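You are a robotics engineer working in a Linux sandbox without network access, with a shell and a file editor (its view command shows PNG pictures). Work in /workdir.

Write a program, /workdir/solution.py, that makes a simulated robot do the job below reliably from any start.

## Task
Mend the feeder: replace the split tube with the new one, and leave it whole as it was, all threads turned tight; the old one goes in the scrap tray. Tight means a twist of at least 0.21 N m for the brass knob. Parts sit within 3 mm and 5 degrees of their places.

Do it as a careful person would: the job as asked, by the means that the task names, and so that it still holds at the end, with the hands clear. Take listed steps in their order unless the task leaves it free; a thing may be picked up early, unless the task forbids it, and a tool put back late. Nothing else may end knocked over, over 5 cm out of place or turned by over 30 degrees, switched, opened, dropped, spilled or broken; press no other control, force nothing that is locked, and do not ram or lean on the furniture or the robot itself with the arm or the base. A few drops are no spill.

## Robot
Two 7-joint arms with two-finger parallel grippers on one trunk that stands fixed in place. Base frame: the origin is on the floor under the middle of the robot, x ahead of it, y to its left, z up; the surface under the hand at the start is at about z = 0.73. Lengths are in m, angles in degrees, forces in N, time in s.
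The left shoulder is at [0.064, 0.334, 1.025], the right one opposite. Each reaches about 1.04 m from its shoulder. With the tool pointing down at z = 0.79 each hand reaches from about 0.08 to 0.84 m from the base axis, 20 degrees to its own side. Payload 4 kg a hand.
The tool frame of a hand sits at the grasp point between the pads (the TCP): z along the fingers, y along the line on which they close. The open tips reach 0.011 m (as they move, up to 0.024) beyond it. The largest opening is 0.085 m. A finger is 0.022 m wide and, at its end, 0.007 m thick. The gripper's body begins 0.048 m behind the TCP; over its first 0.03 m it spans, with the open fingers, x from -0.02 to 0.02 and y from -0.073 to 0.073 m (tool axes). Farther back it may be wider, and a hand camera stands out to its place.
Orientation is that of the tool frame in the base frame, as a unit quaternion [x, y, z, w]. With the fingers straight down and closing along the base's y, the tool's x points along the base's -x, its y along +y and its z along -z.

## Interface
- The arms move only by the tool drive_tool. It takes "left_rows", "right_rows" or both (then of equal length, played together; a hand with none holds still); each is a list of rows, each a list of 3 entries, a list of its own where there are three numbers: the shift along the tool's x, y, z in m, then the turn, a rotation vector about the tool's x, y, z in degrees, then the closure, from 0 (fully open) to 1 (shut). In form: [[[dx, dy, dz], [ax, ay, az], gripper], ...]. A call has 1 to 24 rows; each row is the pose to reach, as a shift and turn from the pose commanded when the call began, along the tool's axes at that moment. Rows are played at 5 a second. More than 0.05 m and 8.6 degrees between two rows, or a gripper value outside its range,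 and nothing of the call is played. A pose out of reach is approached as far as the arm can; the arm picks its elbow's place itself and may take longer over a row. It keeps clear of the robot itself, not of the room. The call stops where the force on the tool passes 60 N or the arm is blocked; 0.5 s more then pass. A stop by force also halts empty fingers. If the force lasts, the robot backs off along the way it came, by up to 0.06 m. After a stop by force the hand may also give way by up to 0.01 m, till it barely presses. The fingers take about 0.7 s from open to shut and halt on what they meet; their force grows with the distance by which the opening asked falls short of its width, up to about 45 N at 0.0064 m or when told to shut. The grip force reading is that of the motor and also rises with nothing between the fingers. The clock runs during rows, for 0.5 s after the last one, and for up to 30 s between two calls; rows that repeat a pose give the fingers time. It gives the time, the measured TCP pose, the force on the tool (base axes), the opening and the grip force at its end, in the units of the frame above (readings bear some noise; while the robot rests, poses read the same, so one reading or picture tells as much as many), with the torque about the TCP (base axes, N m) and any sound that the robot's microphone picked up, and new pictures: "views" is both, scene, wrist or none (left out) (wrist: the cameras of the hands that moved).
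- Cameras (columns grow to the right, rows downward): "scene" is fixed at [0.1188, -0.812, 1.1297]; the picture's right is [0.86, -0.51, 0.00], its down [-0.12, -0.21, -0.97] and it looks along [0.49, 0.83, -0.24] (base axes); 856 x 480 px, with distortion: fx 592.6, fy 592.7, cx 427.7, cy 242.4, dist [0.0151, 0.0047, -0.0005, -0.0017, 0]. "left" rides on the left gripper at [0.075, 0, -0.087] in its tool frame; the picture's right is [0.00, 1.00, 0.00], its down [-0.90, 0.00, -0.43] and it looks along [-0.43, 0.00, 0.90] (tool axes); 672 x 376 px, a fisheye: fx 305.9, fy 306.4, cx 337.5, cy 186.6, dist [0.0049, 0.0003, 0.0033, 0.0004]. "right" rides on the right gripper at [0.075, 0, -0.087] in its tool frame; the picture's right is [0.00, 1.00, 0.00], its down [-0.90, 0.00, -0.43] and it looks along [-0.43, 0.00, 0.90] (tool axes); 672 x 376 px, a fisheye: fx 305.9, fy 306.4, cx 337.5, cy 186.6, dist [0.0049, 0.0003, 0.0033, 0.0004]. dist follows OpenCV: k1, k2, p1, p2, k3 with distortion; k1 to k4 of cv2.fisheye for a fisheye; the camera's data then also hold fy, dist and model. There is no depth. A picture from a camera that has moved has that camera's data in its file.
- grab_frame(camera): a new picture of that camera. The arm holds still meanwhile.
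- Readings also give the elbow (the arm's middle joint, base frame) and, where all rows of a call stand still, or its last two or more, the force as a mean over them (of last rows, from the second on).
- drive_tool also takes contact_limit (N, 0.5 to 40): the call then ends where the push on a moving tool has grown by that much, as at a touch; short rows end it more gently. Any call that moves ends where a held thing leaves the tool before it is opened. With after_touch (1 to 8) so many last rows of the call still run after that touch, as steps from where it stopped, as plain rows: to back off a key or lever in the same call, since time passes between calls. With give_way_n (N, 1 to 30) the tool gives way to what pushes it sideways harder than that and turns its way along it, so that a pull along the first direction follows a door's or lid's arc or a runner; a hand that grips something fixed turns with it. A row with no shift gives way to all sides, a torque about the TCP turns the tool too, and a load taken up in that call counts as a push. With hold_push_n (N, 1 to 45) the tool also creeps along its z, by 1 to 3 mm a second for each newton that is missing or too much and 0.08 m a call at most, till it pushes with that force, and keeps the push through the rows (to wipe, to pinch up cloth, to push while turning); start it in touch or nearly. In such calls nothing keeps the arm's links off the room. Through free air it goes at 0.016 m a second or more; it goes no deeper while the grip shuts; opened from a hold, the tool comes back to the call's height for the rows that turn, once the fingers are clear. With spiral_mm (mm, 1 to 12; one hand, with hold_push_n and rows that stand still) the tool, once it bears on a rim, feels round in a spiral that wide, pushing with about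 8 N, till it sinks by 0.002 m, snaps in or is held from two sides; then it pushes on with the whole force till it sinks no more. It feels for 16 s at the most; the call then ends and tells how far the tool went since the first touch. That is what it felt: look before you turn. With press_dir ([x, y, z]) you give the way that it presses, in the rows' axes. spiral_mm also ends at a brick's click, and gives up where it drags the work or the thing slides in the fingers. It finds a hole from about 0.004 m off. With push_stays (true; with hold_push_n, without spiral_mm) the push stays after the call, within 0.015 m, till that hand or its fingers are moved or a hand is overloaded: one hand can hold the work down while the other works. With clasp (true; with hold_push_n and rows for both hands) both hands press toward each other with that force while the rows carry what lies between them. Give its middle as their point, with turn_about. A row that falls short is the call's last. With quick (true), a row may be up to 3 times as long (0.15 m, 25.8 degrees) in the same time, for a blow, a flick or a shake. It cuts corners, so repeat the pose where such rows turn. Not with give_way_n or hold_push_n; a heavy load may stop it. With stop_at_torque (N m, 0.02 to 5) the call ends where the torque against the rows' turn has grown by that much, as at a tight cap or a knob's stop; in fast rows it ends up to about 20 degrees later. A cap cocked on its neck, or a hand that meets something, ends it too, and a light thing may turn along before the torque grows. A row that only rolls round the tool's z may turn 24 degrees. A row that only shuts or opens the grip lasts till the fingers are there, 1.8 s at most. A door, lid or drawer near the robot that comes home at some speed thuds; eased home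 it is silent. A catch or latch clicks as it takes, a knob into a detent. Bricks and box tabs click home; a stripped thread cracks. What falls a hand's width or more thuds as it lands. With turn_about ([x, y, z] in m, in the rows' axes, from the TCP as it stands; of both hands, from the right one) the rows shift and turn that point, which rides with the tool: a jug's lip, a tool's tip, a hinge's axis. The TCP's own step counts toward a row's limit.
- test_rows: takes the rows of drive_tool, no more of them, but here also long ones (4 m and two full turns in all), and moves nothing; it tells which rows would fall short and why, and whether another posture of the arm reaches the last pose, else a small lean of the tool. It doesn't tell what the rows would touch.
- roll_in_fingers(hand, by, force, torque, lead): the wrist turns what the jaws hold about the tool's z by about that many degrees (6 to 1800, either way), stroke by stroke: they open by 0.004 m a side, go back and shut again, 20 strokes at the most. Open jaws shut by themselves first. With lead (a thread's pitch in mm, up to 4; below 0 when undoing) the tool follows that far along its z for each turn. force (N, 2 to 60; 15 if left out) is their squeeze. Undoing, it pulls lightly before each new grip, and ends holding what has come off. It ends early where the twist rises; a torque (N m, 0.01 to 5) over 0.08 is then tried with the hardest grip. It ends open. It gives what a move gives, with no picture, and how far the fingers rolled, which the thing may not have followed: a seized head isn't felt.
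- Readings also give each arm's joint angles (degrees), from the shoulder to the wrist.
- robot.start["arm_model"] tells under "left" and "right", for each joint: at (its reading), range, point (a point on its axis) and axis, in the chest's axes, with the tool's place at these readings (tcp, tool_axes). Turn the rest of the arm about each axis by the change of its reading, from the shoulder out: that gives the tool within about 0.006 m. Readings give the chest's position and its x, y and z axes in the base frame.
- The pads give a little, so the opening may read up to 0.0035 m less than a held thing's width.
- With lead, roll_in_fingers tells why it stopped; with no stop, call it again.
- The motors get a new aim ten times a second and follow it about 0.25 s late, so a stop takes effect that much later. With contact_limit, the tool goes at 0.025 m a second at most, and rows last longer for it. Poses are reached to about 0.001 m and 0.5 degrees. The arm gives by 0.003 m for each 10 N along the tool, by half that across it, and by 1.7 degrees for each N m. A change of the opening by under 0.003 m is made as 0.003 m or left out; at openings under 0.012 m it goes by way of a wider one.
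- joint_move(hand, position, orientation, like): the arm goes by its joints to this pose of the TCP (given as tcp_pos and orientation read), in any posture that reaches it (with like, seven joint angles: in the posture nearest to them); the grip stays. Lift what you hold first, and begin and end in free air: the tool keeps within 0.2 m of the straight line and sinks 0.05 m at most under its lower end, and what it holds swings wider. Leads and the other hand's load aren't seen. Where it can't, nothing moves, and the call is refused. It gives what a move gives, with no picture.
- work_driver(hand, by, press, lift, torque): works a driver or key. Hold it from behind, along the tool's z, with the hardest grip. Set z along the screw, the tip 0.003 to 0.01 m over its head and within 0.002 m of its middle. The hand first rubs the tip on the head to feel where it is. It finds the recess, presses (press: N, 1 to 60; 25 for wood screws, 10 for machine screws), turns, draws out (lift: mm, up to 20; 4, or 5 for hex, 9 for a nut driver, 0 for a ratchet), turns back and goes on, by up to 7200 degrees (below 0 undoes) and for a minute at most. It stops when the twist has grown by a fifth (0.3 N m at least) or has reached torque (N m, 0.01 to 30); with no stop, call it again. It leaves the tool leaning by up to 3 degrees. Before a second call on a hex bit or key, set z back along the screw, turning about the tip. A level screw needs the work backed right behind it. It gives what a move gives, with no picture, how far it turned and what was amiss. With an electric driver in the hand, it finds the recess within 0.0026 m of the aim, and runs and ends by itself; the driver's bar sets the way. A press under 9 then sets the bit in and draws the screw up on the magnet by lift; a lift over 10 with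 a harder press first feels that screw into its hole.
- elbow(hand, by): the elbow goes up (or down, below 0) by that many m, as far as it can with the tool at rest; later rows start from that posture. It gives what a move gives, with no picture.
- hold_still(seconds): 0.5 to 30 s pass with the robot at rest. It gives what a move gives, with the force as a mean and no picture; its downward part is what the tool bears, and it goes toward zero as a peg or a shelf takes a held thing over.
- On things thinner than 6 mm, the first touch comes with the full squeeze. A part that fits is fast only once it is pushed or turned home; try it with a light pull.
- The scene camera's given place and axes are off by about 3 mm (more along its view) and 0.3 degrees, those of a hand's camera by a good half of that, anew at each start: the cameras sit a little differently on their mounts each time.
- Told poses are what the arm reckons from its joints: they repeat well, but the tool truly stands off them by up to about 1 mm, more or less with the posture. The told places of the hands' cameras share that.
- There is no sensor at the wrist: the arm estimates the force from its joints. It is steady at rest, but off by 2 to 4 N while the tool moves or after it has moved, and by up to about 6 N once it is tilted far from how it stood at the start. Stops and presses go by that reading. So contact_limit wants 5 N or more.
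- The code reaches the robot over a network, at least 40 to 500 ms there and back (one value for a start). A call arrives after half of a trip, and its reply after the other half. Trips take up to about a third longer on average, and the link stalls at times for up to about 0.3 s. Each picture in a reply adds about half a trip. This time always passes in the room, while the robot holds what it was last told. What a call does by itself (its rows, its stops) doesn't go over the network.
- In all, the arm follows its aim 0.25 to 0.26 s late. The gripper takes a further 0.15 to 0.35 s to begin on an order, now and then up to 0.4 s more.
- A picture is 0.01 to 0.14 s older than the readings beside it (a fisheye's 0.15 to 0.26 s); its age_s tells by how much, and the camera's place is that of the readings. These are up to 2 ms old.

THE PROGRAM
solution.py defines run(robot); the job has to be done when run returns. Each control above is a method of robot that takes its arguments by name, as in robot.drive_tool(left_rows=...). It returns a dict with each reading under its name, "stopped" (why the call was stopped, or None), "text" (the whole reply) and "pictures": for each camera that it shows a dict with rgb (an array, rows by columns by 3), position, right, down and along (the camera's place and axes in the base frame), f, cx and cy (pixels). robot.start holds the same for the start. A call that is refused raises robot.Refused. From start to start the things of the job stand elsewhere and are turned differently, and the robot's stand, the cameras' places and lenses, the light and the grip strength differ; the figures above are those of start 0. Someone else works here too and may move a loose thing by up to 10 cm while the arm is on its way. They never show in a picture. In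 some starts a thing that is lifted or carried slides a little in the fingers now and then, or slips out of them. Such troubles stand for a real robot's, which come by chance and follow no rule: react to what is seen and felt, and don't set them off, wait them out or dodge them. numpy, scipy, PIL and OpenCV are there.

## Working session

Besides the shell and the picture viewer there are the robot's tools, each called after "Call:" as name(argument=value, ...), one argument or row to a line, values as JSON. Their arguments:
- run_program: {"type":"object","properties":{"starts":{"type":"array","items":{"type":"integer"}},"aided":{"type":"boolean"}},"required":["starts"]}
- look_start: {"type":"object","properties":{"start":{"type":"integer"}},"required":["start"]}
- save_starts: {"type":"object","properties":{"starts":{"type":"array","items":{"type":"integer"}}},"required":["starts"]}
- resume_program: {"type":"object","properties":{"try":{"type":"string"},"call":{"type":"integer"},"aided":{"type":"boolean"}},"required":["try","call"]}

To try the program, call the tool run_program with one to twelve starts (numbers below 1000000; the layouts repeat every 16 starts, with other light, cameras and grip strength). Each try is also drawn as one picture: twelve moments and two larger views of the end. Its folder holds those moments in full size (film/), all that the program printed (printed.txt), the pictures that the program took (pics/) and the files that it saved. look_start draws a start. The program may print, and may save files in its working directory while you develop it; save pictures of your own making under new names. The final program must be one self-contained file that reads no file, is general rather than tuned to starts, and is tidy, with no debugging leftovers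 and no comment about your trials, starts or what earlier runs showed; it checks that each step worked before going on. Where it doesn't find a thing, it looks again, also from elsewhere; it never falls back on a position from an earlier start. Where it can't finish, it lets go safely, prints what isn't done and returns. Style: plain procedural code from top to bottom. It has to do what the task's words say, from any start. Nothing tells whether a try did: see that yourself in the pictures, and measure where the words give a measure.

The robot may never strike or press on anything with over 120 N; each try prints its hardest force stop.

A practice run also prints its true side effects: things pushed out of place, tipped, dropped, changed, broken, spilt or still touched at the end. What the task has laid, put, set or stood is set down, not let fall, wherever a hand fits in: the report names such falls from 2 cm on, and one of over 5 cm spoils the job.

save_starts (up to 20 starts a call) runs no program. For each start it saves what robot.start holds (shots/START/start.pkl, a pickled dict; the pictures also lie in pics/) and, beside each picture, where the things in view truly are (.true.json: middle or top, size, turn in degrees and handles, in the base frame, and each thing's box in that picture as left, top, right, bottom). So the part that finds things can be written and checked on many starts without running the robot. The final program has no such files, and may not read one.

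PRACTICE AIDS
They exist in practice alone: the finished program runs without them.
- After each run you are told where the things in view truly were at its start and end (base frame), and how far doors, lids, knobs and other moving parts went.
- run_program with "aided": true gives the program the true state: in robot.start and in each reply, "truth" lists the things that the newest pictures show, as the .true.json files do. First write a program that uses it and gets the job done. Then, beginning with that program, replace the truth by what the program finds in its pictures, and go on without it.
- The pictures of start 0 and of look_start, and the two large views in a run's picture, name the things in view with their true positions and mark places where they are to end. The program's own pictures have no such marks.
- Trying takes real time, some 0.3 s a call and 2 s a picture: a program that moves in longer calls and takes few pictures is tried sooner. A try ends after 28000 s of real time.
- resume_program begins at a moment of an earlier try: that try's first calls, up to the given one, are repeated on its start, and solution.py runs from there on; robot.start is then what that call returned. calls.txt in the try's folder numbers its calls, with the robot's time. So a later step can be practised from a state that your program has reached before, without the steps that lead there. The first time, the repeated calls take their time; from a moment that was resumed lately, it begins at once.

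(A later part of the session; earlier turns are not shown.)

View /workdir/pics/z.png

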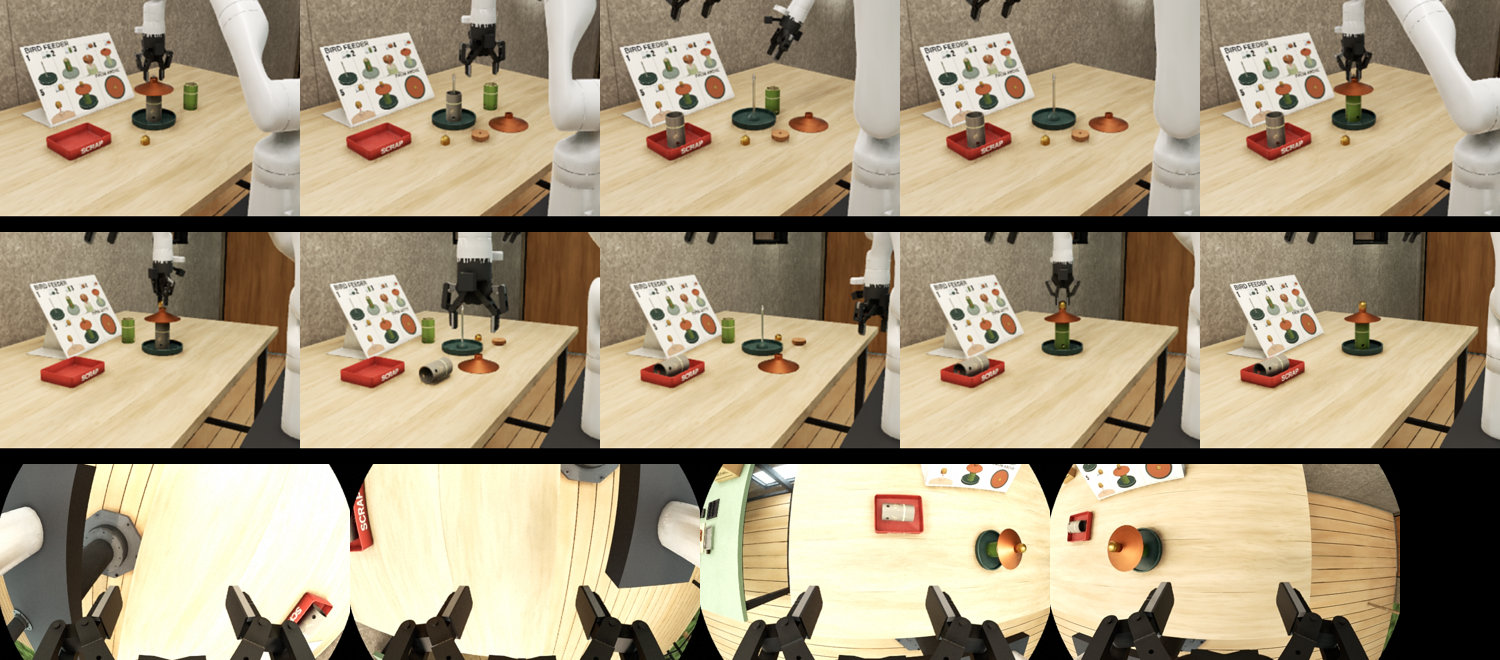

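```bash
cd /workdir && ls && ls dev && wc -l dev/final.py && cmp dev/final.py solution.py && ls runs 2>/dev/null | tail -5
```

```text
dev
pics
runs
shots
solution.py
start0
aided1.py
aided2.py
aided3.py
cal.pkl
cam.py
col.py
colours.pkl
e1.py
e10.py
e2.py
e3.py
e4.py
e5.py
e6.py
e7.py
e8.py
e9.py
final.py
final_v1.py
final_v2.py
final_v3.py
final_v4.py
final_v5.py
final_v6.py
ft.py
g1.py
g2.py
g3.py
g3b.py
g4.py
g5.py
g6.py
g7.py
g8.py
g9.py
head3.py
inject.py
kb.py
kb2.py
label.py
lf.py
lf2.py
lf3.py
lg.sh
lg2.sh
lib0.py
lib1.py
mont.py
pal.py
reg.py
resume.py
stats.py
t1.py
t2.py
t3.py
t4.py
t5.py
tail.py
tail2.py
top.py
tq.py
util.py
vis.py
vt.py
x1.py
x2.py
zoom.py
1322 dev/final.py
051_start215
051_start216
051_start217
051_start218
051_start219
```

```bash
cd /workdir && sed -n 1,460p dev/final.py
```

```text
"""Mend the bird feeder: take it apart, scrap the split tube and rebuild it round the new one."""
import cv2
import numpy as np
from scipy.optimize import minimize
from scipy.spatial.transform import Rotation

X, Y, UP = np.eye(3)
TABLE = 0.73
TRAVEL = 0.96       # an empty hand clears everything at this height
ARM = 0.727         # farthest way from shoulder to wrist
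WRIST = 0.31        # from the wrist to the grasp point
OPEN = 0.085
SHOULDER = {'left': np.array([0.064, 0.334, 1.025]), 'right': np.array([0.064, -0.334, 1.025])}
SIDE = {'left': 1, 'right': -1}
PITCH = 0.00125     # of the knob's thread
THREAD = 2160       # degrees from tight to free
STROKE = 290        # degrees that the wrist turns in one go
TIGHT = 0.26        # N m: the twist that the job asks for, and what the reading may be off
FIRM = 0.35         # N m: the twist aimed at

# Map of the table, for heights and for colours seen from above.
CELL = 0.004
GRID = np.mgrid[0.16:1.1:CELL, -0.66:0.66:CELL].transpose(1, 2, 0)

# outline: (radius, height over the foot); seat: height of the foot on the feeder;
# hold: height over the foot where the pads cross the axis; past: how far the tips go beyond that point;
# tilt: lean of the hand with which the part goes over the rod; slack: how far it can slide and still be held.
TUBE = dict(outline=[(0.028, 0.0), (0.028, 0.05), (0.028, 0.1)],
            seat=0.01, hold=0.085, past=0.02, width=0.055, opening=0.08, tilt=40, slack=0.02)
PARTS = {
    'dish': dict(outline=[(0.078, 0.0), (0.08, 0.025)], colours=['dish'], seat=0.0),
    'split tube': dict(TUBE, colours=['grey', 'dark']),
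    'new tube': dict(TUBE, colours=['green', 'bore', 'dark']),
    'collar': dict(outline=[(0.02, 0.0), (0.0285, 0.008), (0.0285, 0.022)], colours=['wood', 'copper', 'dark'],
                   seat=0.102, hold=0.019, past=0.008, width=0.056, opening=0.078, tilt=0, slack=0.011),
    'roof': dict(outline=[(0.07, 0.0), (0.07, 0.002), (0.014, 0.028), (0.014, 0.042)], colours=['copper', 'wood'],
                 seat=0.124, hold=0.036, past=0.008, width=0.0275, opening=0.046, tilt=0, slack=0.011),
    'knob': dict(outline=[(0.0148, 0.0), (0.0148, 0.016), (0.0135, 0.019), (0.01, 0.023), (0.005, 0.0263), (0.001, 0.027)],
                 colours=['brass'], seat=0.166, hold=0.011, past=0.008, width=0.029, opening=0.046, tilt=0, slack=0.011),
}
BUILD = ['new tube', 'collar', 'roof', 'knob']      # the mended feeder, from the dish up
DISH_SECTION = [(0.08, 0.025), (0.075, 0.025), (0.073, 0.004), (0.025, 0.004), (0.004, 0.035), (0.004, 0.178)]
TRAY_FLOOR, TRAY_RIM = 0.004, 0.035
BAND = 0.068        # height of the pale band on an upright tube

# Colours as (log R/G, log G/B, log G), relative to the table top.
PALETTE = {
    'table': [(-0.02, -0.04, 0.08), (0.02, 0.03, -0.08), (0.08, 0.07, -0.42), (0.11, 0.11, -0.75)],
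    'paper': [(-0.1, -0.22, 0.1), (-0.1, -0.25, -0.4)],
    'dark': [(-0.08, -0.2, -1.2), (-0.05, -0.15, -2.0), (0.0, -0.05, -2.8), (0.2, 0.1, -2.3)],
    'dish': [(-0.22, -0.1, -0.75), (-0.33, -0.11, -1.0), (-0.3, -0.08, -1.4), (-0.42, -0.09, -1.8)],
    'green': [(-0.12, 0.3, -0.35), (-0.2, 0.55, -0.65), (-0.27, 0.7, -0.9), (-0.45, 0.75, -1.25), (-0.3, 0.35, -1.4)],
    'bore': [(0.0, 0.18, -0.6), (0.02, 0.25, -1.0), (0.05, 0.25, -1.6)],
    'grey': [(-0.04, -0.09, -0.4), (-0.03, -0.08, -0.6), (-0.07, -0.11, -0.85), (0.01, 0.0, -0.8), (0.08, 0.0, -1.15), (0.15, 0.05, -1.6)],
    'copper': [(0.2, 0.26, -0.08), (0.31, 0.3, -0.3), (0.42, 0.31, -0.53), (0.52, 0.36, -0.78), (0.61, 0.45, -1.1), (0.72, 0.56, -1.5)],
    'wood': [(0.18, 0.17, -0.24), (0.24, 0.18, -0.37), (0.29, 0.18, -0.57), (0.33, 0.21, -0.85), (0.4, 0.3, -1.2)],
    'brass': [(-0.03, 0.2, 0.22), (0.04, 0.3, -0.05), (0.1, 0.48, -0.22), (0.23, 0.61, -0.6), (0.33, 0.76, -0.8), (0.4, 0.9, -1.1), (0.17, 0.65, -1.2)],
    'red': [(0.57, -0.05, -0.7), (0.75, -0.09, -1.0), (0.96, -0.03, -1.45), (1.15, 0.03, -1.85)],
}
EDGE_BIAS = np.array([0.001, 0.0, 0.002])      # the fingers' rounded edges look set back by this much
LIKENESS = 0.45     # a part counts as seen where its outline fits at least so well
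SURE = 0.6          # and a search ends where it fits so well

# robot; hand: the one at work; held: its part; undone: degrees that the knob is off tight; tray; leaflet;
# drawn: how far the feeder has been shifted; taken: spots that were not free; tried: grasps that failed;
# retrying: a step has just gone wrong; mount: the cameras' places on the hands; white: the table's colour.
state = {}
reading = {}        # the robot's newest readings
aims = {}           # per hand: commanded pose (x, y, z, yaw, tilt), its axes and the closure
poses = {}          # per part: centre and axis
lost = set()        # parts that have to be looked for
unsure = set()      # parts to be lifted and set down anew, as they may not sit properly


class Trouble(Exception):
    """A step went wrong and can be tried again."""


class Unfinished(Exception):
    """The job cannot be carried on."""


# ---------------------------------------------------------------- shapes

def turned(angle, about):
    return Rotation.from_rotvec(angle * about, degrees=True).as_matrix()


def attitude(yaw, tilt):
    """Tool axes. At yaw 180 the camera is on the far side; tilt swings the fingers toward the camera's side."""
    return turned(yaw, UP) @ np.diag([-1.0, 1.0, -1.0]) @ turned(tilt, Y)


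def apart(a, b):
    return np.linalg.norm(np.asarray(a)[..., :2] - np.asarray(b)[..., :2], axis=-1)


def height(part):
    return PARTS[part]['outline'][-1][1]


def radius(part):
    return max(r for r, _ in PARTS[part]['outline'])


def revolved(outline, foot, axis):
    across = np.cross(axis, X if abs(axis[0]) < 0.9 else Y)
    across /= np.linalg.norm(across)
    angles = np.linspace(0, 2 * np.pi, 48, endpoint=False)[:, None]
    ring = np.cos(angles) * across + np.sin(angles) * np.cross(axis, across)
    return np.vstack([foot + z * axis + r * ring for r, z in outline])


def surface(part, centre, axis, grow=0.0):
    outline = [(r + grow, z * (1 + 2 * grow / height(part)) - grow) for r, z in PARTS[part]['outline']]
    return revolved(outline, centre - axis * height(part) / 2, axis)


def solid(part, centre, axis):
    """Points all over a part."""
    corners = np.array(DISH_SECTION if part == 'dish' else [(0, 0), *PARTS[part]['outline'], (0, height(part))])
    outline = np.vstack([np.linspace(a, b, 2 + int(np.linalg.norm(b - a) / 0.005)) for a, b in zip(corners, corners[1:])])
    return revolved(outline, centre - axis * height(part) / 2, axis)


def resting(part, xy, axis, support=TABLE):
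    """Centre of a part that rests on a level support."""
    return np.r_[xy[:2], support - surface(part, np.zeros(3), axis)[:, 2].min()]


def seated(part, xy):
    raised = PITCH * state['undone'] / 360 if part == 'knob' else 0.0
    return resting(part, xy, UP, TABLE + PARTS[part]['seat'] + raised)


def tip_reach(width):
    return 0.0245 - 0.0135 * ((width - 0.012) / 0.073) ** 2


def hand_points(opening):
    """Points all through the fingers, the gripper's body, the camera and the wrist, in tool axes."""
    gap, tip = opening / 2, tip_reach(opening)
    boxes = [((-0.011, gap, tip - 0.04), (0.011, gap + 0.008, tip)),
             ((-0.02, gap, -0.05), (0.02, gap + 0.028, tip - 0.038)),
             ((-0.02, 0.0, -0.09), (0.02, gap + 0.03, -0.05)),
             ((0.03, 0.0, -0.125), (0.095, 0.025, -0.08)),
             ((-0.052, 0.0, -WRIST), (0.052, 0.045, -0.082))]
    points = [np.stack(np.meshgrid(*[np.linspace(a, b, 2 + int((b - a) / 0.01)) for a, b in zip(*box)]), -1).reshape(-1, 3)
              for box in boxes]
    return np.vstack(points + [half * [1, -1, 1] for half in points])


# ---------------------------------------------------------------- moving

def call(control, **arguments):
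    try:
        reply = getattr(state['robot'], control)(**arguments)
    except state['robot'].Refused as refusal:
        raise Trouble(f'{control} was refused: {refusal}') from None
    reading.update(reply)
    return reply


def other_hand(hand):
    return 'left' if hand == 'right' else 'right'


def tcp(hand):
    return np.array(reading[hand + '_tcp_pos'], float)


def tool_axes(hand):
    return Rotation.from_quat(reading[hand + '_orientation']).as_matrix()


def adopt_measured_pose(hand, yaw):
    """Aim at where the hand is. Its yaw lies within half a turn of the one given."""
    axes = tool_axes(hand)
    yaw += (np.degrees(np.arctan2(-axes[0, 1], axes[1, 1])) - yaw + 180) % 360 - 180
    aims[hand].update(pose=np.r_[tcp(hand), yaw, np.degrees(np.arctan2(axes[2, 0], -axes[2, 2]))], axes=axes)


def rows_along(hand, path, roll=False):
    aim, rows = aims[hand], []
    for pose in path:
        if roll:
            turn = (aim['pose'][3] - pose[3]) * UP
        else:
            turn = Rotation.from_matrix(aim['axes'].T @ attitude(*pose[3:])).as_rotvec(degrees=True)
        rows.append([((pose[:3] - aim['pose'][:3]) @ aim['axes']).tolist(), turn.tolist(), aim['closure']])
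    return rows


def grip_is_lost(hand):
    return bool(state['held']) and abs(reading[hand + '_grip_width'] - PARTS[state['held']['part']]['width']) > 0.008


def move(hand, to=(), z=None, yaw=None, opening=None, step=0.04, roll=False, **options):
    """Go straight to a pose, of which the leading entries are given. Tells whether a stop asked for ended the move."""
    aim = aims[hand]
    goal = np.r_[to, aim['pose'][len(to):]]
    goal[2] = goal[2] if z is None else z
    goal[3] = goal[3] if yaw is None else yaw
    if opening is not None:
        aim['closure'] = 1 - opening / OPEN
    way = goal - aim['pose']
    count = 1 + int(max(np.linalg.norm(way[:3]) / step, np.linalg.norm(way[3:]) / (23 if roll else 8)))
    path = np.linspace(aim['pose'], goal, count + 1)[1:]
    for stretch in np.array_split(path, 1 + count // 20):
        rows = rows_along(hand, stretch, roll)
        reply = call('drive_tool', **{hand + '_rows': rows}, **options)
        aim.update(pose=stretch[-1], axes=aim['axes'] @ turned(1, np.array(rows[-1][1])))
        stop = reply['stopped'] or ''
        short = 'out of reach' in reply['text']
        if "on the row's line" in stop:
            aim['pose'][2] = tcp(hand)[2]
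        elif stop or short or np.linalg.norm(tcp(hand) - stretch[-1][:3]) > 0.007:
            adopt_measured_pose(hand, stretch[:, 3].mean())
        if grip_is_lost(hand):
            raise Trouble(f"the {state['held']['part']} slipped out of the fingers")
        if 'asked' in stop:
            return True
        if stop or short:
            raise Trouble(stop or f'the {hand} hand fell short')
    return False


def lower(hand, z, beyond=0.0, firm=12):
    """Go down gently to a height, or a little beyond it. Tells whether the hand came to bear on something."""
    for limit in (6, firm, firm, firm):
        before = tcp(hand)[2]
        if not move(hand, z=z - beyond, step=0.005, contact_limit=limit):
            return False
        if tcp(hand)[2] < z + 0.003 or (limit > 6 and tcp(hand)[2] > before - 0.003):
            break
    return True


def settle(hand):
    """Take out what the arm stands off its aim sideways."""
    goal = aims[hand]['pose'].copy()
    for _ in range(3):
        if apart(goal, tcp(hand)) < 0.0004:
            break
        move(hand, goal[:2] + 0.7 * (goal[:2] - tcp(hand)[:2]))
        aims[hand]['pose'] = goal.copy()


def route(hand, pose, high):
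    """Up, across and down to a pose."""
    here = aims[hand]['pose']
    return [np.r_[here[:2], max(here[2], high), here[3:]], np.r_[pose[:2], max(pose[2], high), pose[3:]], np.array(pose, float)]


def follow(hand, waypoints, **options):
    for pose in waypoints:
        if np.abs(pose - aims[hand]['pose']).max() > 1e-4:
            move(hand, pose, **options)


def can_follow(hand, waypoints):
    rows_each = 24 // len(waypoints)
    path = np.vstack([np.linspace(a, b, rows_each + 1)[1:] for a, b in zip([aims[hand]['pose']] + waypoints, waypoints)])
    return 'fall short' not in call('test_rows', **{hand + '_rows': rows_along(hand, path)})['text']


def stretch_of_arm(hand, pose):
    return np.linalg.norm(pose[:3] - WRIST * attitude(*pose[3:])[:, 2] - SHOULDER[hand])


def easy_yaw(hand, xy, tilt=0):
    """The yaw in the middle of the wrist's range. A leaning hand is turned aside, out of line with the forearm."""
    away = xy[:2] - SHOULDER[hand][:2]
    aside = np.clip(200 * (0.8 - np.linalg.norm(away)), 0, 50) if tilt > 10 else 0
    return 180 + np.degrees(np.arctan2(away[1], away[0])) - SIDE[hand] * aside


def rest_pose(hand):
    return np.array([0.55, 0.38 * SIDE[hand], 1.15, 180, 25])


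def unwind(hand):
    """Go to the rest pose by the joints, with the elbow up and the wrist in the middle of its range."""
    pose = rest_pose(hand)
    call('joint_move', hand=hand, position=pose[:3].tolist(), like=[0, 15, 0, 70, 0, 70, 0],
         orientation=Rotation.from_matrix(attitude(*pose[3:])).as_quat().tolist())
    adopt_measured_pose(hand, pose[3])


def is_wound_up(hand):
    joints = reading[hand + '_joint angles']
    return joints[1] < 0 or joints[5] < 0 or abs(joints[2]) > 70 or abs(joints[4]) > 70


def rest(hand):
    try:
        follow(hand, route(hand, rest_pose(hand), 1.0), opening=OPEN)
    except Trouble:
        if tcp(hand)[2] < TRAVEL:
            raise
        unwind(hand)
    if is_wound_up(hand):
        unwind(hand)


def work_with(hand):
    """Only one hand is over the work at a time."""
    if hand != state['hand']:
        rest(state['hand'])
        state['hand'] = hand


def nearer_hand(xy):
    return min(SHOULDER, key=lambda hand: apart(xy, SHOULDER[hand]))


def way_from_shoulders(xy):
    return np.min([apart(xy, shoulder) for shoulder in SHOULDER.values()], axis=0)


def reach_at(z):
    """How far from its shoulder a hand gets at a height, fingers down."""
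    return np.sqrt(ARM ** 2 - (z + WRIST - SHOULDER['left'][2]) ** 2)


def hover(xy, z):
    """Bring the nearer hand over a place, fingers down, as far as it reaches."""
    hand = nearer_hand(xy)
    work_with(hand)
    share = np.clip(way_from_shoulders(xy), 0.28, reach_at(max(z, TRAVEL)) - 0.01) / way_from_shoulders(xy)
    near = SHOULDER[hand][:2] + share * (xy[:2] - SHOULDER[hand][:2])
    follow(hand, route(hand, np.r_[near, max(z, relief_round(near, 0.1) + 0.04), easy_yaw(hand, xy), 0], TRAVEL), opening=OPEN)
    return hand


# ---------------------------------------------------------------- pictures

def project(view, points):
    rays = (np.asarray(points, float) - view['position']) @ view['axes']
    across = np.hypot(rays[..., 0], rays[..., 1]) + 1e-9
    angle = np.arctan2(across, rays[..., 2])
    bent = angle * np.polyval([*view['dist'][::-1], 1], angle ** 2)
    return rays[..., :2] * (bent / across)[..., None] * view['focal'] + view['middle']


def silhouette(view, points):
    """Outline of points in a picture, in sixteenths of a pixel."""
    return cv2.convexHull(np.int32(np.round(16 * project(view, points))))


def mask_of(view, points):
    return cv2.fillConvexPoly(np.zeros(view['seen'].shape, np.uint8), silhouette(view, points), 1, shift=4)


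def sample(image, pixels):
    pixels = np.float32(pixels)
    return cv2.remap(np.float32(image), pixels[..., 0], pixels[..., 1], cv2.INTER_LINEAR)


def from_above(view, image, z):
    """A picture's content laid out on the map, as if all of it were at one height."""
    return sample(image, project(view, np.dstack([GRID, np.full(GRID.shape[:2], z)])))


def lit_colour(colours):
    return np.median(colours[colours[:, 2] > np.percentile(colours[:, 2], 80) - 0.3], axis=0)


def make_view(hand, picture):
    """Sort a hand camera's pixels by colour, leaving out the fingers, what they hold and the other arm."""
    place, axes, width = tcp(hand), tool_axes(hand), reading[hand + '_grip_width']
    rows, columns = np.indices(picture['rgb'].shape[:2])
    view = dict(position=place + axes @ state['mount'][hand], tcp=place, tool=axes, dist=list(picture['dist']),
                axes=np.column_stack([picture['right'], picture['down'], picture['along']]),
                focal=np.array([picture['f'], picture['fy']]), middle=np.array([picture['cx'], picture['cy']]),
                seen=np.hypot(columns - picture['cx'], rows - picture['cy']) < 1.07 * picture['f'])
    gap, tip = width / 2, tip_reach(width)
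    finger = [(y, z) for y in (gap - 0.001, gap + 0.009) for z in (tip + 0.001, tip - 0.04)]
    link = [(gap - 0.001, tip - 0.04), (gap + 0.014, tip - 0.028), (gap + 0.034, tip - 0.043), (0.07, -0.06), (0.004, -0.06)]
    hidden = [np.array([(x, side * y, z) for x in (-half, half) for y, z in section])
              for side in (-1, 1) for section, half in ((finger, 0.0125), (link, 0.02))]
    if state['held'] and hand == state['hand']:
        hidden.append(surface(state['held']['part'], state['held']['centre'], state['held']['axis'], 0.003))
    for points in hidden:
        view['seen'] &= mask_of(view, place + points @ axes.T) == 0
    other = other_hand(hand)
    joints = [tcp(other), tcp(other) - WRIST * tool_axes(other)[:, 2], np.array(reading[other + '_elbow'])]
    for point in np.linspace(joints[:-1], joints[1:], 8).reshape(-1, 3):
        if (point - view['position']) @ picture['along'] > 0.05:
            view['seen'] &= mask_of(view, revolved([(0.04, -0.05), (0.065, 0), (0.04, 0.05)], point, UP)) == 0

    rgb = np.log(cv2.GaussianBlur(np.float32(picture['rgb']), (0, 0), 0.7) + 8)
    colour = np.dstack([rgb[..., 0] - rgb[..., 1], rgb[..., 1] - rgb[..., 2], rgb[..., 1]])
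    table = view['seen'] & (abs(colour[..., 0] - 0.12) < 0.13) & (abs(colour[..., 1] - 0.25) < 0.19) & (abs(columns - picture['cx']) < 250)
    unclipped, glare = table & (picture['rgb'][..., 0] < 245), np.zeros(3, np.float32)
    if unclipped.sum() > 2000:      # an overexposed table looks too pale, and its shadows too warm
        glare[:2] = (lit_colour(colour[table]) - lit_colour(colour[unclipped]))[:2] / 2
        state['white'] = lit_colour(colour[table]) - glare
    colour -= state['white']
    weight = np.float32([1, 1, 0.3]) ** 2
    palette = dict(PALETTE, table=PALETTE['table'] + [PALETTE['table'][0] + glare])
    distance = {name: np.sqrt(np.min([(colour - np.float32(shade)) ** 2 @ weight for shade in shades], axis=0))
                for name, shades in palette.items()}
    least = np.min(list(distance.values()), axis=0)
    odds = {name: np.exp((least - distance[name]) / 0.025) for name in PALETTE}
    total = sum(odds.values())
    view.update({name: odds[name] / total * view['seen'] for name in PALETTE}, light=np.exp(colour[..., 2]))
    return view


def look(hand):
    return make_view(hand, call('grab_frame', camera=hand)['pictures'][hand])


def mount_error(views):
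    """How far a camera sits off its told place, from the outline of the open fingers in its pictures."""
    view, light = views[0], np.minimum(np.max([view['light'] for view in views], axis=0), 0.9)
    corners = np.array([(0.011, 0.0495, 0.005), (0.011, 0.0495, 0.011), (0.011, 0.0425, 0.011),
                        (-0.011, 0.0425, 0.011), (-0.011, 0.0425, -0.02)])
    edges = np.linspace(corners[:-1], corners[1:], 10, axis=1)[:, 1:-1]

    def contrast(shift, depths):
        total = 0.0
        for side in (-1, 1):
            pixels = project(view, view['tcp'] + (edges * [1, side, 1] - shift) @ view['tool'].T)
            along = pixels[:, -1:] - pixels[:, :1]
            out = side * along[..., ::-1] * [-1, 1] / np.linalg.norm(along, axis=-1, keepdims=True)
            total += sum(np.mean(sample(light, pixels + d * out) - sample(light, pixels - d * out)) for d in depths)
        return total

    shift = max(0.002 * np.mgrid[-3:4, -3:4, -3:4].reshape(3, -1).T, key=lambda s: contrast(s, (2, 5)))
    for depths in ((1, 2, 3, 5), (0.7, 1.5)):
        shift = climb(lambda s: contrast(s, depths), shift, 0.001)
    return shift - EDGE_BIAS


# ---------------------------------------------------------------- fitting a part to pictures

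def climb(score, start, step):
    simplex = start + step * np.vstack([np.zeros(len(start)), np.eye(len(start))])
    options = dict(initial_simplex=simplex, xatol=5e-5, fatol=np.inf, maxfev=80 * len(start))
    return minimize(lambda x: -score(x), start, method='Nelder-Mead', options=options).x


def standing_parts():
    held = state['held'] and state['held']['part']
    return [part for part in PARTS if part not in lost and part != held]


def clues_to(part, views):
    """Per view, the pixels that speak for and against a part, without those that other parts account for."""
    clues = []
    for view in views:
        colours = {name: view[name].copy() for name in PARTS[part]['colours']}
        seen = np.float32(view['seen'])
        for other in set(standing_parts()) - {part, 'dish'}:
            covered = mask_of(view, surface(other, *poses[other], 0.003))
            for name in PARTS[other]['colours']:
                if name in colours or part == 'dish':
                    seen = np.maximum(seen - covered * view[name], 0)
```

```bash
cd /workdir && sed -n 460,900p dev/final.py
```

```text
                    seen = np.maximum(seen - covered * view[name], 0)
                if name in colours:
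                    colours[name] *= 1 - covered
        own = sum(colours.values())
        vote = 1.3 * own - 0.3 * seen - 0.7 * (view['table'] + view['paper'])
        if 'copper' not in colours:     # the outermost pixels of these parts pass for table
            vote = cv2.dilate(vote, cv2.getStructuringElement(cv2.MORPH_CROSS, (3, 3)))
        clues.append(dict(view=view, seen=seen, own=own, main=colours[PARTS[part]['colours'][0]], vote=vote,
                          pale=view['grey'] + view['table'] + view['paper']))
    return clues


def sum_within(image, outline):
    low = np.maximum(outline.min(axis=(0, 1)) // 16, 0)
    high = np.maximum(outline.max(axis=(0, 1)) // 16 + 2, 0)
    window = image[low[1]:high[1], low[0]:high[0]]
    if window.size == 0:
        return 0.0
    mask = cv2.fillConvexPoly(np.zeros(window.shape, np.uint8), outline - 16 * low, 1, shift=4)
    return float(np.sum(window, where=mask > 0))


def count(part, clues, what, centre, axis, grow=0.0):
    """Sum of one kind of clue over a part's outline. On a tube's rim only pale pixels count, as votes."""
    total, points = 0.0, surface(part, centre, axis, grow)
    for clue in clues:
        view = clue['view']
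        total += sum_within(clue[what], silhouette(view, points))
        if 'tube' in part:
            end = centre + axis * height(part) / 2 * np.sign(axis @ (view['position'] - centre))
            for r, sign in ((0.024, 1), (0.028, -1)):
                circle = silhouette(view, revolved([(r, 0)], end, axis))
                total += sign * sum_within(clue[what], circle)
                if what == 'vote':
                    total -= sign * 0.5 * sum_within(clue['pale'], circle)
    return total


def likeness(part, clues, centre, axis):
    """Near 1 where the part's colours fill its outline and end there."""
    own, own_wide, seen, seen_wide = (count(part, clues, what, centre, axis, grow)
                                      for what in ('own', 'seen') for grow in (0, 0.008))
    return own / (seen + 30) - (own_wide - own) / (seen_wide - seen + 30)


def fit(part, clues, centre, axis, shifts=(X, Y), turns=()):
    """Shift and turn a part till its outline fits best. Gives its centre, its axis and the votes for it."""
    moves = np.array([np.r_[shift, 0, 0, 0] for shift in shifts] + [np.r_[0, 0, 0, 1700 * turn] for turn in turns])

    def moved(amounts):
        change = amounts @ moves
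        return centre + change[:3], turned(1, change[3:]) @ axis

    def votes(amounts):
        return count(part, clues, 'vote', *moved(amounts))

    best = climb(votes, climb(votes, np.zeros(len(moves)), 0.005), 0.0015)
    return *moved(best), votes(best)


def turns_open_to(axis):
    return [UP] if abs(axis[2]) < 0.999 else []


def is_borne(part, centre, axis):
    """Tells whether a part could rest so, neither sunk in the table nor floating."""
    points = solid(part, centre, axis)
    return points[:, 2].min() > TABLE - 0.008 and (points[:, 2] - widened(relief([part]), 0.008)[cells(points)]).min() < 0.012


def best_pose(part, clues, xy):
    """How a part lies: standing, upside down, on its side or, where that fits clearly better, raised or leaning."""
    sides = [turned(heading, UP) @ X for heading in range(0, 360, 45)]
    axes = [UP] + ([turned(55, side) @ UP for side in sides] if part == 'roof' else [-UP] + sides)
    upright, *toppled = (fit(part, clues, resting(part, xy, axis), axis, turns=turns_open_to(axis)) for axis in axes)
    level = [upright] + sorted(toppled, key=lambda found: -found[2])[:3]
    best = max(level, key=lambda found: found[2])
    raised = [fit(part, clues, centre, axis, (X, Y, UP), turns_open_to(axis)) for centre, axis, _ in level]
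    starts = [found[:2] for found in raised] + [(raised[0][0], turned(18, side) @ UP) for side in sides[::2]]
    leaning = [fit(part, clues, centre, axis, (X, Y, UP), np.linalg.svd([axis])[2][1:]) for centre, axis in starts]
    for freer in (raised, leaning):
        for centre, axis, votes in sorted(freer, key=lambda found: -found[2]):
            if votes > best[2] + 0.03 * abs(best[2]) and is_borne(part, centre, axis):
                best = centre, axis, votes
    return best[:2]


def band_brightness(views, centre, axis):
    """How much paler a tube is where its band should be than just above and below."""
    steps = np.arange(-0.012, 0.0121, 0.001)
    rings = revolved([(0.028, BAND - 0.05 + step) for step in steps], centre, axis).reshape(len(steps), -1, 3)
    outward = rings[0] - rings[0].mean(axis=0)
    profile, points = np.zeros(len(steps)), 1
    for view in views:
        rays = view['position'] - rings[len(steps) // 2]
        pixels = project(view, rings)
        facing = (np.sum(rays * outward, axis=1) > 0.15 * 0.028 * np.linalg.norm(rays, axis=1)) & (sample(view['seen'], pixels).min(axis=0) > 0.9)
        profile += sample(view['light'], pixels)[:, facing].sum(axis=1)
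        points += facing.sum()
    return (profile[6:-6].max() - np.median(profile)) / points


# ---------------------------------------------------------------- where things are

def cells(points):
    index = np.round((np.asarray(points)[..., :2] - GRID[0, 0]) / CELL).astype(int)
    return tuple(np.moveaxis(np.clip(index, 0, np.array(GRID.shape[:2]) - 1), -1, 0))


def depth_in_tray(xy):
    """How far a place lies within the tray's walls."""
    centre, axes, half = state['tray']
    return (half - abs((xy[..., :2] - centre) @ axes)).min(axis=-1)


def relief_of(parts):
    heights = np.full(GRID.shape[:2], TABLE)
    for part in parts:
        points = solid(part, *poses[part])
        np.maximum.at(heights, cells(points), points[:, 2])
    return heights


def relief(without=()):
    """Height of everything known, over the map."""
    walls = TABLE + TRAY_RIM * (abs(depth_in_tray(GRID)) < 0.005)
    return np.max([state['leaflet'], walls, relief_of(set(standing_parts()) - set(without))], axis=0)


def widened(heights, margin):
    size = 2 * round(margin / CELL) + 1
    return cv2.dilate(heights, cv2.getStructuringElement(cv2.MORPH_ELLIPSE, (size, size)))


def room(without=()):
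    """Distance to the nearest thing, over the map."""
    return CELL * cv2.distanceTransform(np.uint8(relief(without) < TABLE + 0.001), cv2.DIST_L2, 5)


def relief_round(xy, distance):
    return relief()[apart(GRID, xy) < distance].max(initial=TABLE)


def whereabouts(part):
    centre, axis = poses[part]
    dish = poses['dish'][0]
    foot = surface(part, centre, axis)[:, 2].min() - TABLE
    if axis[2] > 0.997 and np.linalg.norm(centre - seated(part, dish)) < 0.005:
        return 'rod'
    if depth_in_tray(centre) > 0:
        return 'tray' if foot < TRAY_FLOOR + 0.008 and depth_in_tray(surface(part, centre, axis)).min() > -0.02 else 'astray'
    return 'table' if axis[2] > 0.999 and foot < 0.004 and apart(centre, dish) > 0.13 else 'astray'


def on_rod():
    """The parts on the feeder's rod, from the dish up."""
    return [part for part in standing_parts() if part != 'dish' and whereabouts(part) == 'rod']


def move_feeder(xy):
    for part in on_rod() + ['dish']:
        poses[part] = seated(part, xy), UP


def widest_of_feeder():
    return 'roof' if 'roof' in on_rod() else 'dish'


def check_feeder(view):
    """Measure the feeder's place anew. Tells how far off it was."""
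    part = widest_of_feeder()
    clues = clues_to(part, [view])
    centre, axis, _ = fit(part, clues, *poses[part])
    if likeness(part, clues, centre, axis) < LIKENESS:
        lost.add('dish')
        raise Trouble('the feeder is not where it was')
    error = apart(centre, poses[part][0])
    move_feeder(centre)
    return error


def check(part, view):
    """Measure a part's place anew. Tells how far off it was."""
    before = poses[part][0]
    mounted = whereabouts(part) == 'rod'
    if mounted:
        check_feeder(view)
    clues = clues_to(part, [view])
    centre, axis, _ = fit(part, clues, *poses[part], turns=turns_open_to(poses[part][1]))
    if likeness(part, clues, centre, axis) < LIKENESS or (mounted and apart(centre, poses[part][0]) > 0.005):
        lost.add(part)
        raise Trouble(f'the {part} is not where it should be')
    if not mounted:
        poses[part] = centre, axis
    return apart(poses[part][0], before)


def notice_changes(views):
    """A part is lost where bare table shows in its place."""
    for part in standing_parts():
        for view in views:
            mask = mask_of(view, surface(part, *poses[part])) > 0
            if mask.sum() > 60 and view['table'][mask].mean() > 0.6:
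                lost.add('dish' if whereabouts(part) == 'rod' else part)
    if lost:
        raise Trouble('something has been moved: ' + ', '.join(sorted(lost)))


def likely_places(part, views, z, near, within=np.inf):
    """Places where a patch of the part's colour and size shows, the likeliest first."""
    clues = clues_to(part, views)
    found, seen = (sum(from_above(clue['view'], clue[what], z) for clue in clues) for what in ('main', 'seen'))
    share = found / np.maximum(seen, 1) * (state['leaflet'] < TABLE + 0.01)
    inner, outer = (2 * int(factor * radius(part) / CELL) + 1 for factor in (0.8, 2.5))
    score = cv2.blur(share, (inner, inner)) - cv2.blur(share, (outer, outer))
    score[(way_from_shoulders(GRID) > 0.9) | (apart(GRID, near) > within)] = 0
    places = []
    while score.max() > 0.12 and len(places) < 3:
        places.append(GRID.reshape(-1, 2)[np.argmax(score / (1 + 3 * apart(GRID, near)))])
        score[apart(GRID, places[-1]) < 2 * radius(part) + 0.03] = 0
    return places


def overviews():
    """Pictures of the whole table, from new places each time."""
    for x, y, tilt in ((0.55, 0.38, 25), (0.42, 0.3, 10), (0.62, 0.1, 25), (0.42, 0.55, 10)):
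        views = []
        for hand in SHOULDER:
            work_with(hand)
            follow(hand, route(hand, np.r_[x, y * SIDE[hand], 1.15, 180, tilt], TRAVEL), opening=OPEN)
            views.append(look(hand))
        yield views


def find_feeder():
    part = widest_of_feeder()
    for views in overviews():
        for xy in likely_places(part, views, TABLE + PARTS[part]['seat'] + 0.012, poses['dish'][0]):
            move_feeder(xy)
            try:
                while check_feeder(look(hover(poses['dish'][0], 0.99))) > 0.01:
                    pass
            except Trouble:
                continue
            lost.discard('dish')
            return
    raise Unfinished('the feeder was not found')


def find_tray():
    """Measure the tray's rim. Gives the view that showed it."""
    for views in overviews():
        for view in sorted(views, key=lambda view: -view['red'].sum()):
            red = np.uint8(from_above(view, view['red'], TABLE + 0.7 * TRAY_RIM) > 0.5)
            patches = cv2.findContours(cv2.morphologyEx(red, cv2.MORPH_OPEN, np.ones((2, 2))), cv2.RETR_EXTERNAL, cv2.CHAIN_APPROX_NONE)[0]
            for patch in patches:
                corners = GRID[0, 0] + CELL * cv2.boxPoints(cv2.minAreaRect(patch))[:, ::-1]
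                sides = np.diff(corners[:3], axis=0)
                lengths = np.linalg.norm(sides, axis=1)
                if 0.11 < lengths.min() and 0.14 < lengths.max() < 0.2:
                    state['tray'] = corners.mean(axis=0), sides.T / lengths, lengths / 2 - 0.003
                    return view
    raise Unfinished('the scrap tray was not found')


def find_leaflet(views):
    """The leaflet leans back from the near edge of the paper that shows."""
    paper = np.uint8(np.any([from_above(view, view['paper'], TABLE) > 0.5 for view in views], axis=0) & (GRID[..., 0] > 0.6))
    _, labels, sizes, _ = cv2.connectedComponentsWithStats(cv2.morphologyEx(paper, cv2.MORPH_OPEN, np.ones((2, 2))))
    paper = (labels > 0) & (sizes[labels, cv2.CC_STAT_AREA] * CELL ** 2 > 0.005)
    behind = CELL * np.cumsum(np.maximum.accumulate(paper, axis=0), axis=0)
    state['leaflet'] = TABLE + np.minimum(2.2 * behind, 0.27)


def right_way_up(part, views, centre, axis):
    """A tube's outline is the same both ways; the new one's band tells which end is its top."""
    if 'tube' in part and axis[2] < 0:
        axis = -axis
    if part == 'new tube':
        doubt = 0.05 if axis[2] > 0.7 else 0.0
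        if band_brightness(views, centre, -axis) > band_brightness(views, centre, axis) + doubt:
            return -axis
    return axis


def examine(part, xy):
    """Look at a place from three sides. Gives likeness, centre and axis of whatever may be the part."""
    hand = hover(xy, TABLE + 0.06 + 0.8 * max(height(part), 2 * radius(part)))
    views = []
    for aside in (0, 100, -100):
        move(hand, yaw=easy_yaw(hand, xy) + aside, roll=True)
        views.append(look(hand))
    clues = clues_to(part, views)
    for place in likely_places(part, views, TABLE + height(part) / 2, xy, within=0.11):
        centre, axis = best_pose(part, clues, place)
        if apart(centre, place) < 0.06:
            yield likeness(part, clues, centre, axis), centre, right_way_up(part, views, centre, axis)


def sightings(part):
    for views in overviews():
        for xy in likely_places(part, views, TABLE + height(part) / 2, poses[part][0]):
            try:
                yield from examine(part, xy)
            except Trouble:
                rest(state['hand'])


def find_on_rod(part):
    """Tells whether a part has ended up in its seat on the feeder."""
    stack = on_rod()
    if any(PARTS[other]['seat'] >= PARTS[part]['seat'] for other in stack):
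        return False
    seat = seated(part, poses['dish'][0])
    clues = clues_to(part, [look(hover(seat, TRAVEL))])
    centre, axis, _ = fit(part, clues, seat, UP)
    if likeness(part, clues, centre, axis) < LIKENESS or apart(centre, seat) > 0.005:
        return False
    poses[part] = seat, UP
    lost.discard(part)
    return True


def find(part):
    """Look for a part till it is seen for sure, or else take the best that was seen."""
    if find_on_rod(part):
        return
    best = LIKENESS
    for like, centre, axis in sightings(part):
        if like > best:
            best, pose = like, (centre, axis)
        if best > SURE:
            break
    if best == LIKENESS:
        raise Unfinished(f'the {part} was not found')
    poses[part] = pose
    lost.discard(part)


# ---------------------------------------------------------------- planning

def crowding(points, maps):
    """A price for coming near to things, and a high one for running into them."""
    where = cells(points)
    depths = [(heights[where] - points[:, 2]).max() for heights in maps]
    return sum(price for price, depth in zip((200, 30, 8), depths) if depth > 0) + 5000 * max(depths[0], 0)


def maps_without(part):
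    heights = relief([part])
    return [widened(heights, margin) for margin in (0.004, 0.01, 0.02)]


def grasp_place(part, yaw, tilt, later_tilt):
    """Where the hand takes a part so that the tips stay above its underside, now and when it is set down."""
    spec, (centre, axis) = PARTS[part], poses[part]
    axes, tip = attitude(yaw, tilt), tip_reach(spec['width'])
    hold = height(part) - spec['hold'] if 'tube' in part and axis[2] < -0.5 else spec['hold']
    place = centre + (hold - height(part) / 2) * axis + (spec['past'] - tip) * axes[:, 2]
    corners = np.array([(x, 0, tip) for x in (-0.011, 0.011)]) @ axes.T
    for up in (UP, axes @ attitude(yaw, later_tilt)[2]):
        place += up * max(0, (surface(part, centre, axis) @ up).min() + 0.0025 - ((place + corners) @ up).min())
    return np.r_[place, yaw, tilt]


def goal_place(goal):
    return state['tray'][0] if goal == 'tray' else poses['dish'][0]


def grasps(part, goal):
    """Ways to take a part, the best first: hand, pose, tilt for setting down, and whether it can go to its goal so."""
    spec, (centre, axis) = PARTS[part], poses[part]
    lean, heading = np.degrees([np.arccos(np.clip(axis[2], -1, 1)), np.arctan2(axis[1], axis[0])])
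    maps, body, found = maps_without(part), hand_points(spec['opening']), []
    tilts = [spec['tilt']] if whereabouts(part) == 'rod' else range(-10, 21, 10) if part == 'roof' else range(-30, 71, 10)
    for hand in SHOULDER:
        easy = easy_yaw(hand, centre)
        if turns_open_to(axis):
            ways = [(easy + (heading + flip - easy + 180) % 360 - 180, sign) for flip, sign in ((180, 1), (0, -1))]
        else:
            ways = [(easy + aside, sign) for aside in range(-140, 141, 10) for sign in ((1, -1) if lean > 90 else (1,))]
        for yaw, sign in ways:
            for left_lying in ([False] if lean < 45 or part == 'roof' else [False, True]):
                swing = sign * (lean - 90 * left_lying)
                for later in tilts:
                    if not -33 <= later - swing <= 73:
                        continue
                    pose = grasp_place(part, yaw, later - swing, later)
                    if stretch_of_arm(hand, np.r_[pose[:2], TRAVEL, pose[3:]]) > ARM:
                        continue
                    arrival = np.r_[goal_place(goal)[:2], TRAVEL, easy_yaw(hand, goal_place(goal), later), later]
                    if goal == 'rod':
                        direct = later == spec['tilt'] and not left_lying and stretch_of_arm(hand, arrival) < ARM
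                    else:
                        direct = stretch_of_arm(hand, arrival) < ARM if goal == 'tray' else not left_lying
                    price = (40 * (not direct) + 60 * (left_lying and not direct) + 2 * (hand != state['hand'])
                             + 0.1 * abs(yaw - easy_yaw(hand, centre, pose[4])) + 0.01 * (pose[4] - 15) ** 2 + 0.01 * (later - 15) ** 2
                             + 0.5 * abs(later - (0 if left_lying else spec['tilt'])) * (abs(swing) < 45)
                             + 60 * max(apart(centre, SHOULDER[hand]), apart(arrival, SHOULDER[hand]))
                             + crowding(pose[:3] + body @ attitude(*pose[3:]).T, maps)
                             + 30 * sum(np.trace(axes.T @ attitude(*pose[3:])) > 2.5 for axes in state['tried'].get(part, [])))
                    found.append((price, hand, pose, later, direct))
    return [way[1:] for way in sorted(found, key=lambda way: way[0])]


def free_spots(hand, part):
    """Bare places near the feeder, off the tubes' ways and well inside the table, the best first."""
    dish = poses['dish'][0]
    spots, clear = GRID[::5, ::5].reshape(-1, 2), room()[::5, ::5].ravel()
    needed = max(radius(part) + 0.03, 0.065, height(part))
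    price = (apart(spots, dish) + 1.5 * np.maximum(0.52 - spots[:, 0], 0) + 2 * np.maximum(apart(spots, SHOULDER[hand]) - 0.58, 0)
             + 5 * np.maximum(needed + 0.015 - clear, 0))
    for tube, end in (('split tube', state['tray'][0]), ('new tube', poses['new tube'][0][:2])):
        if 'new tube' not in on_rod() and tube != part:
            price += 0.15 * (apart(spots[:, None], np.linspace(dish[:2], end, 12)).min(axis=1) < radius(part) + 0.04)
    for spot in state['taken']:
        price += apart(spots, spot) < needed
    usable = (clear > needed) & (spots[:, 0] > 0.39) & (spots[:, 0] < 0.73) & (abs(spots[:, 1]) < 0.46)
    return spots[usable][np.argsort(price[usable])][:24:2]


def set_downs(hand, goal):
    """Poses in which the hand can set its part down, the best first."""
    held = state['held']
    part, tilt = held['part'], held['tilt']
    load = solid(part, held['centre'], held['axis'])
    body = np.vstack([hand_points(PARTS[part]['opening'])] + ([] if goal == 'rod' else [load + 0.003 * attitude(0, tilt)[2]]))
    lying = (attitude(0, tilt) @ held['axis'])[2] < 0.5
    maps, found = maps_without(part), []
    for rank, xy in enumerate(free_spots(hand, part) if goal == 'table' else [goal_place(goal)]):
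        for aside in range(-90, 91, 15):
            yaw = easy_yaw(hand, xy, 60 if lying and goal == 'table' else tilt) + aside
            axes = attitude(yaw, tilt)
            if goal == 'rod':
                centre = seated(part, xy)
            else:
                centre = resting(part, xy, axes @ held['axis'], TABLE + TRAY_FLOOR * (goal == 'tray'))
            pose = np.r_[centre - axes @ held['centre'], yaw, tilt]
            if stretch_of_arm(hand, pose) < ARM:
                found.append((rank + 0.2 * abs(aside) + crowding(pose[:3] + body @ axes.T, maps), pose))
    return [pose for _, pose in sorted(found, key=lambda way: way[0])]
```

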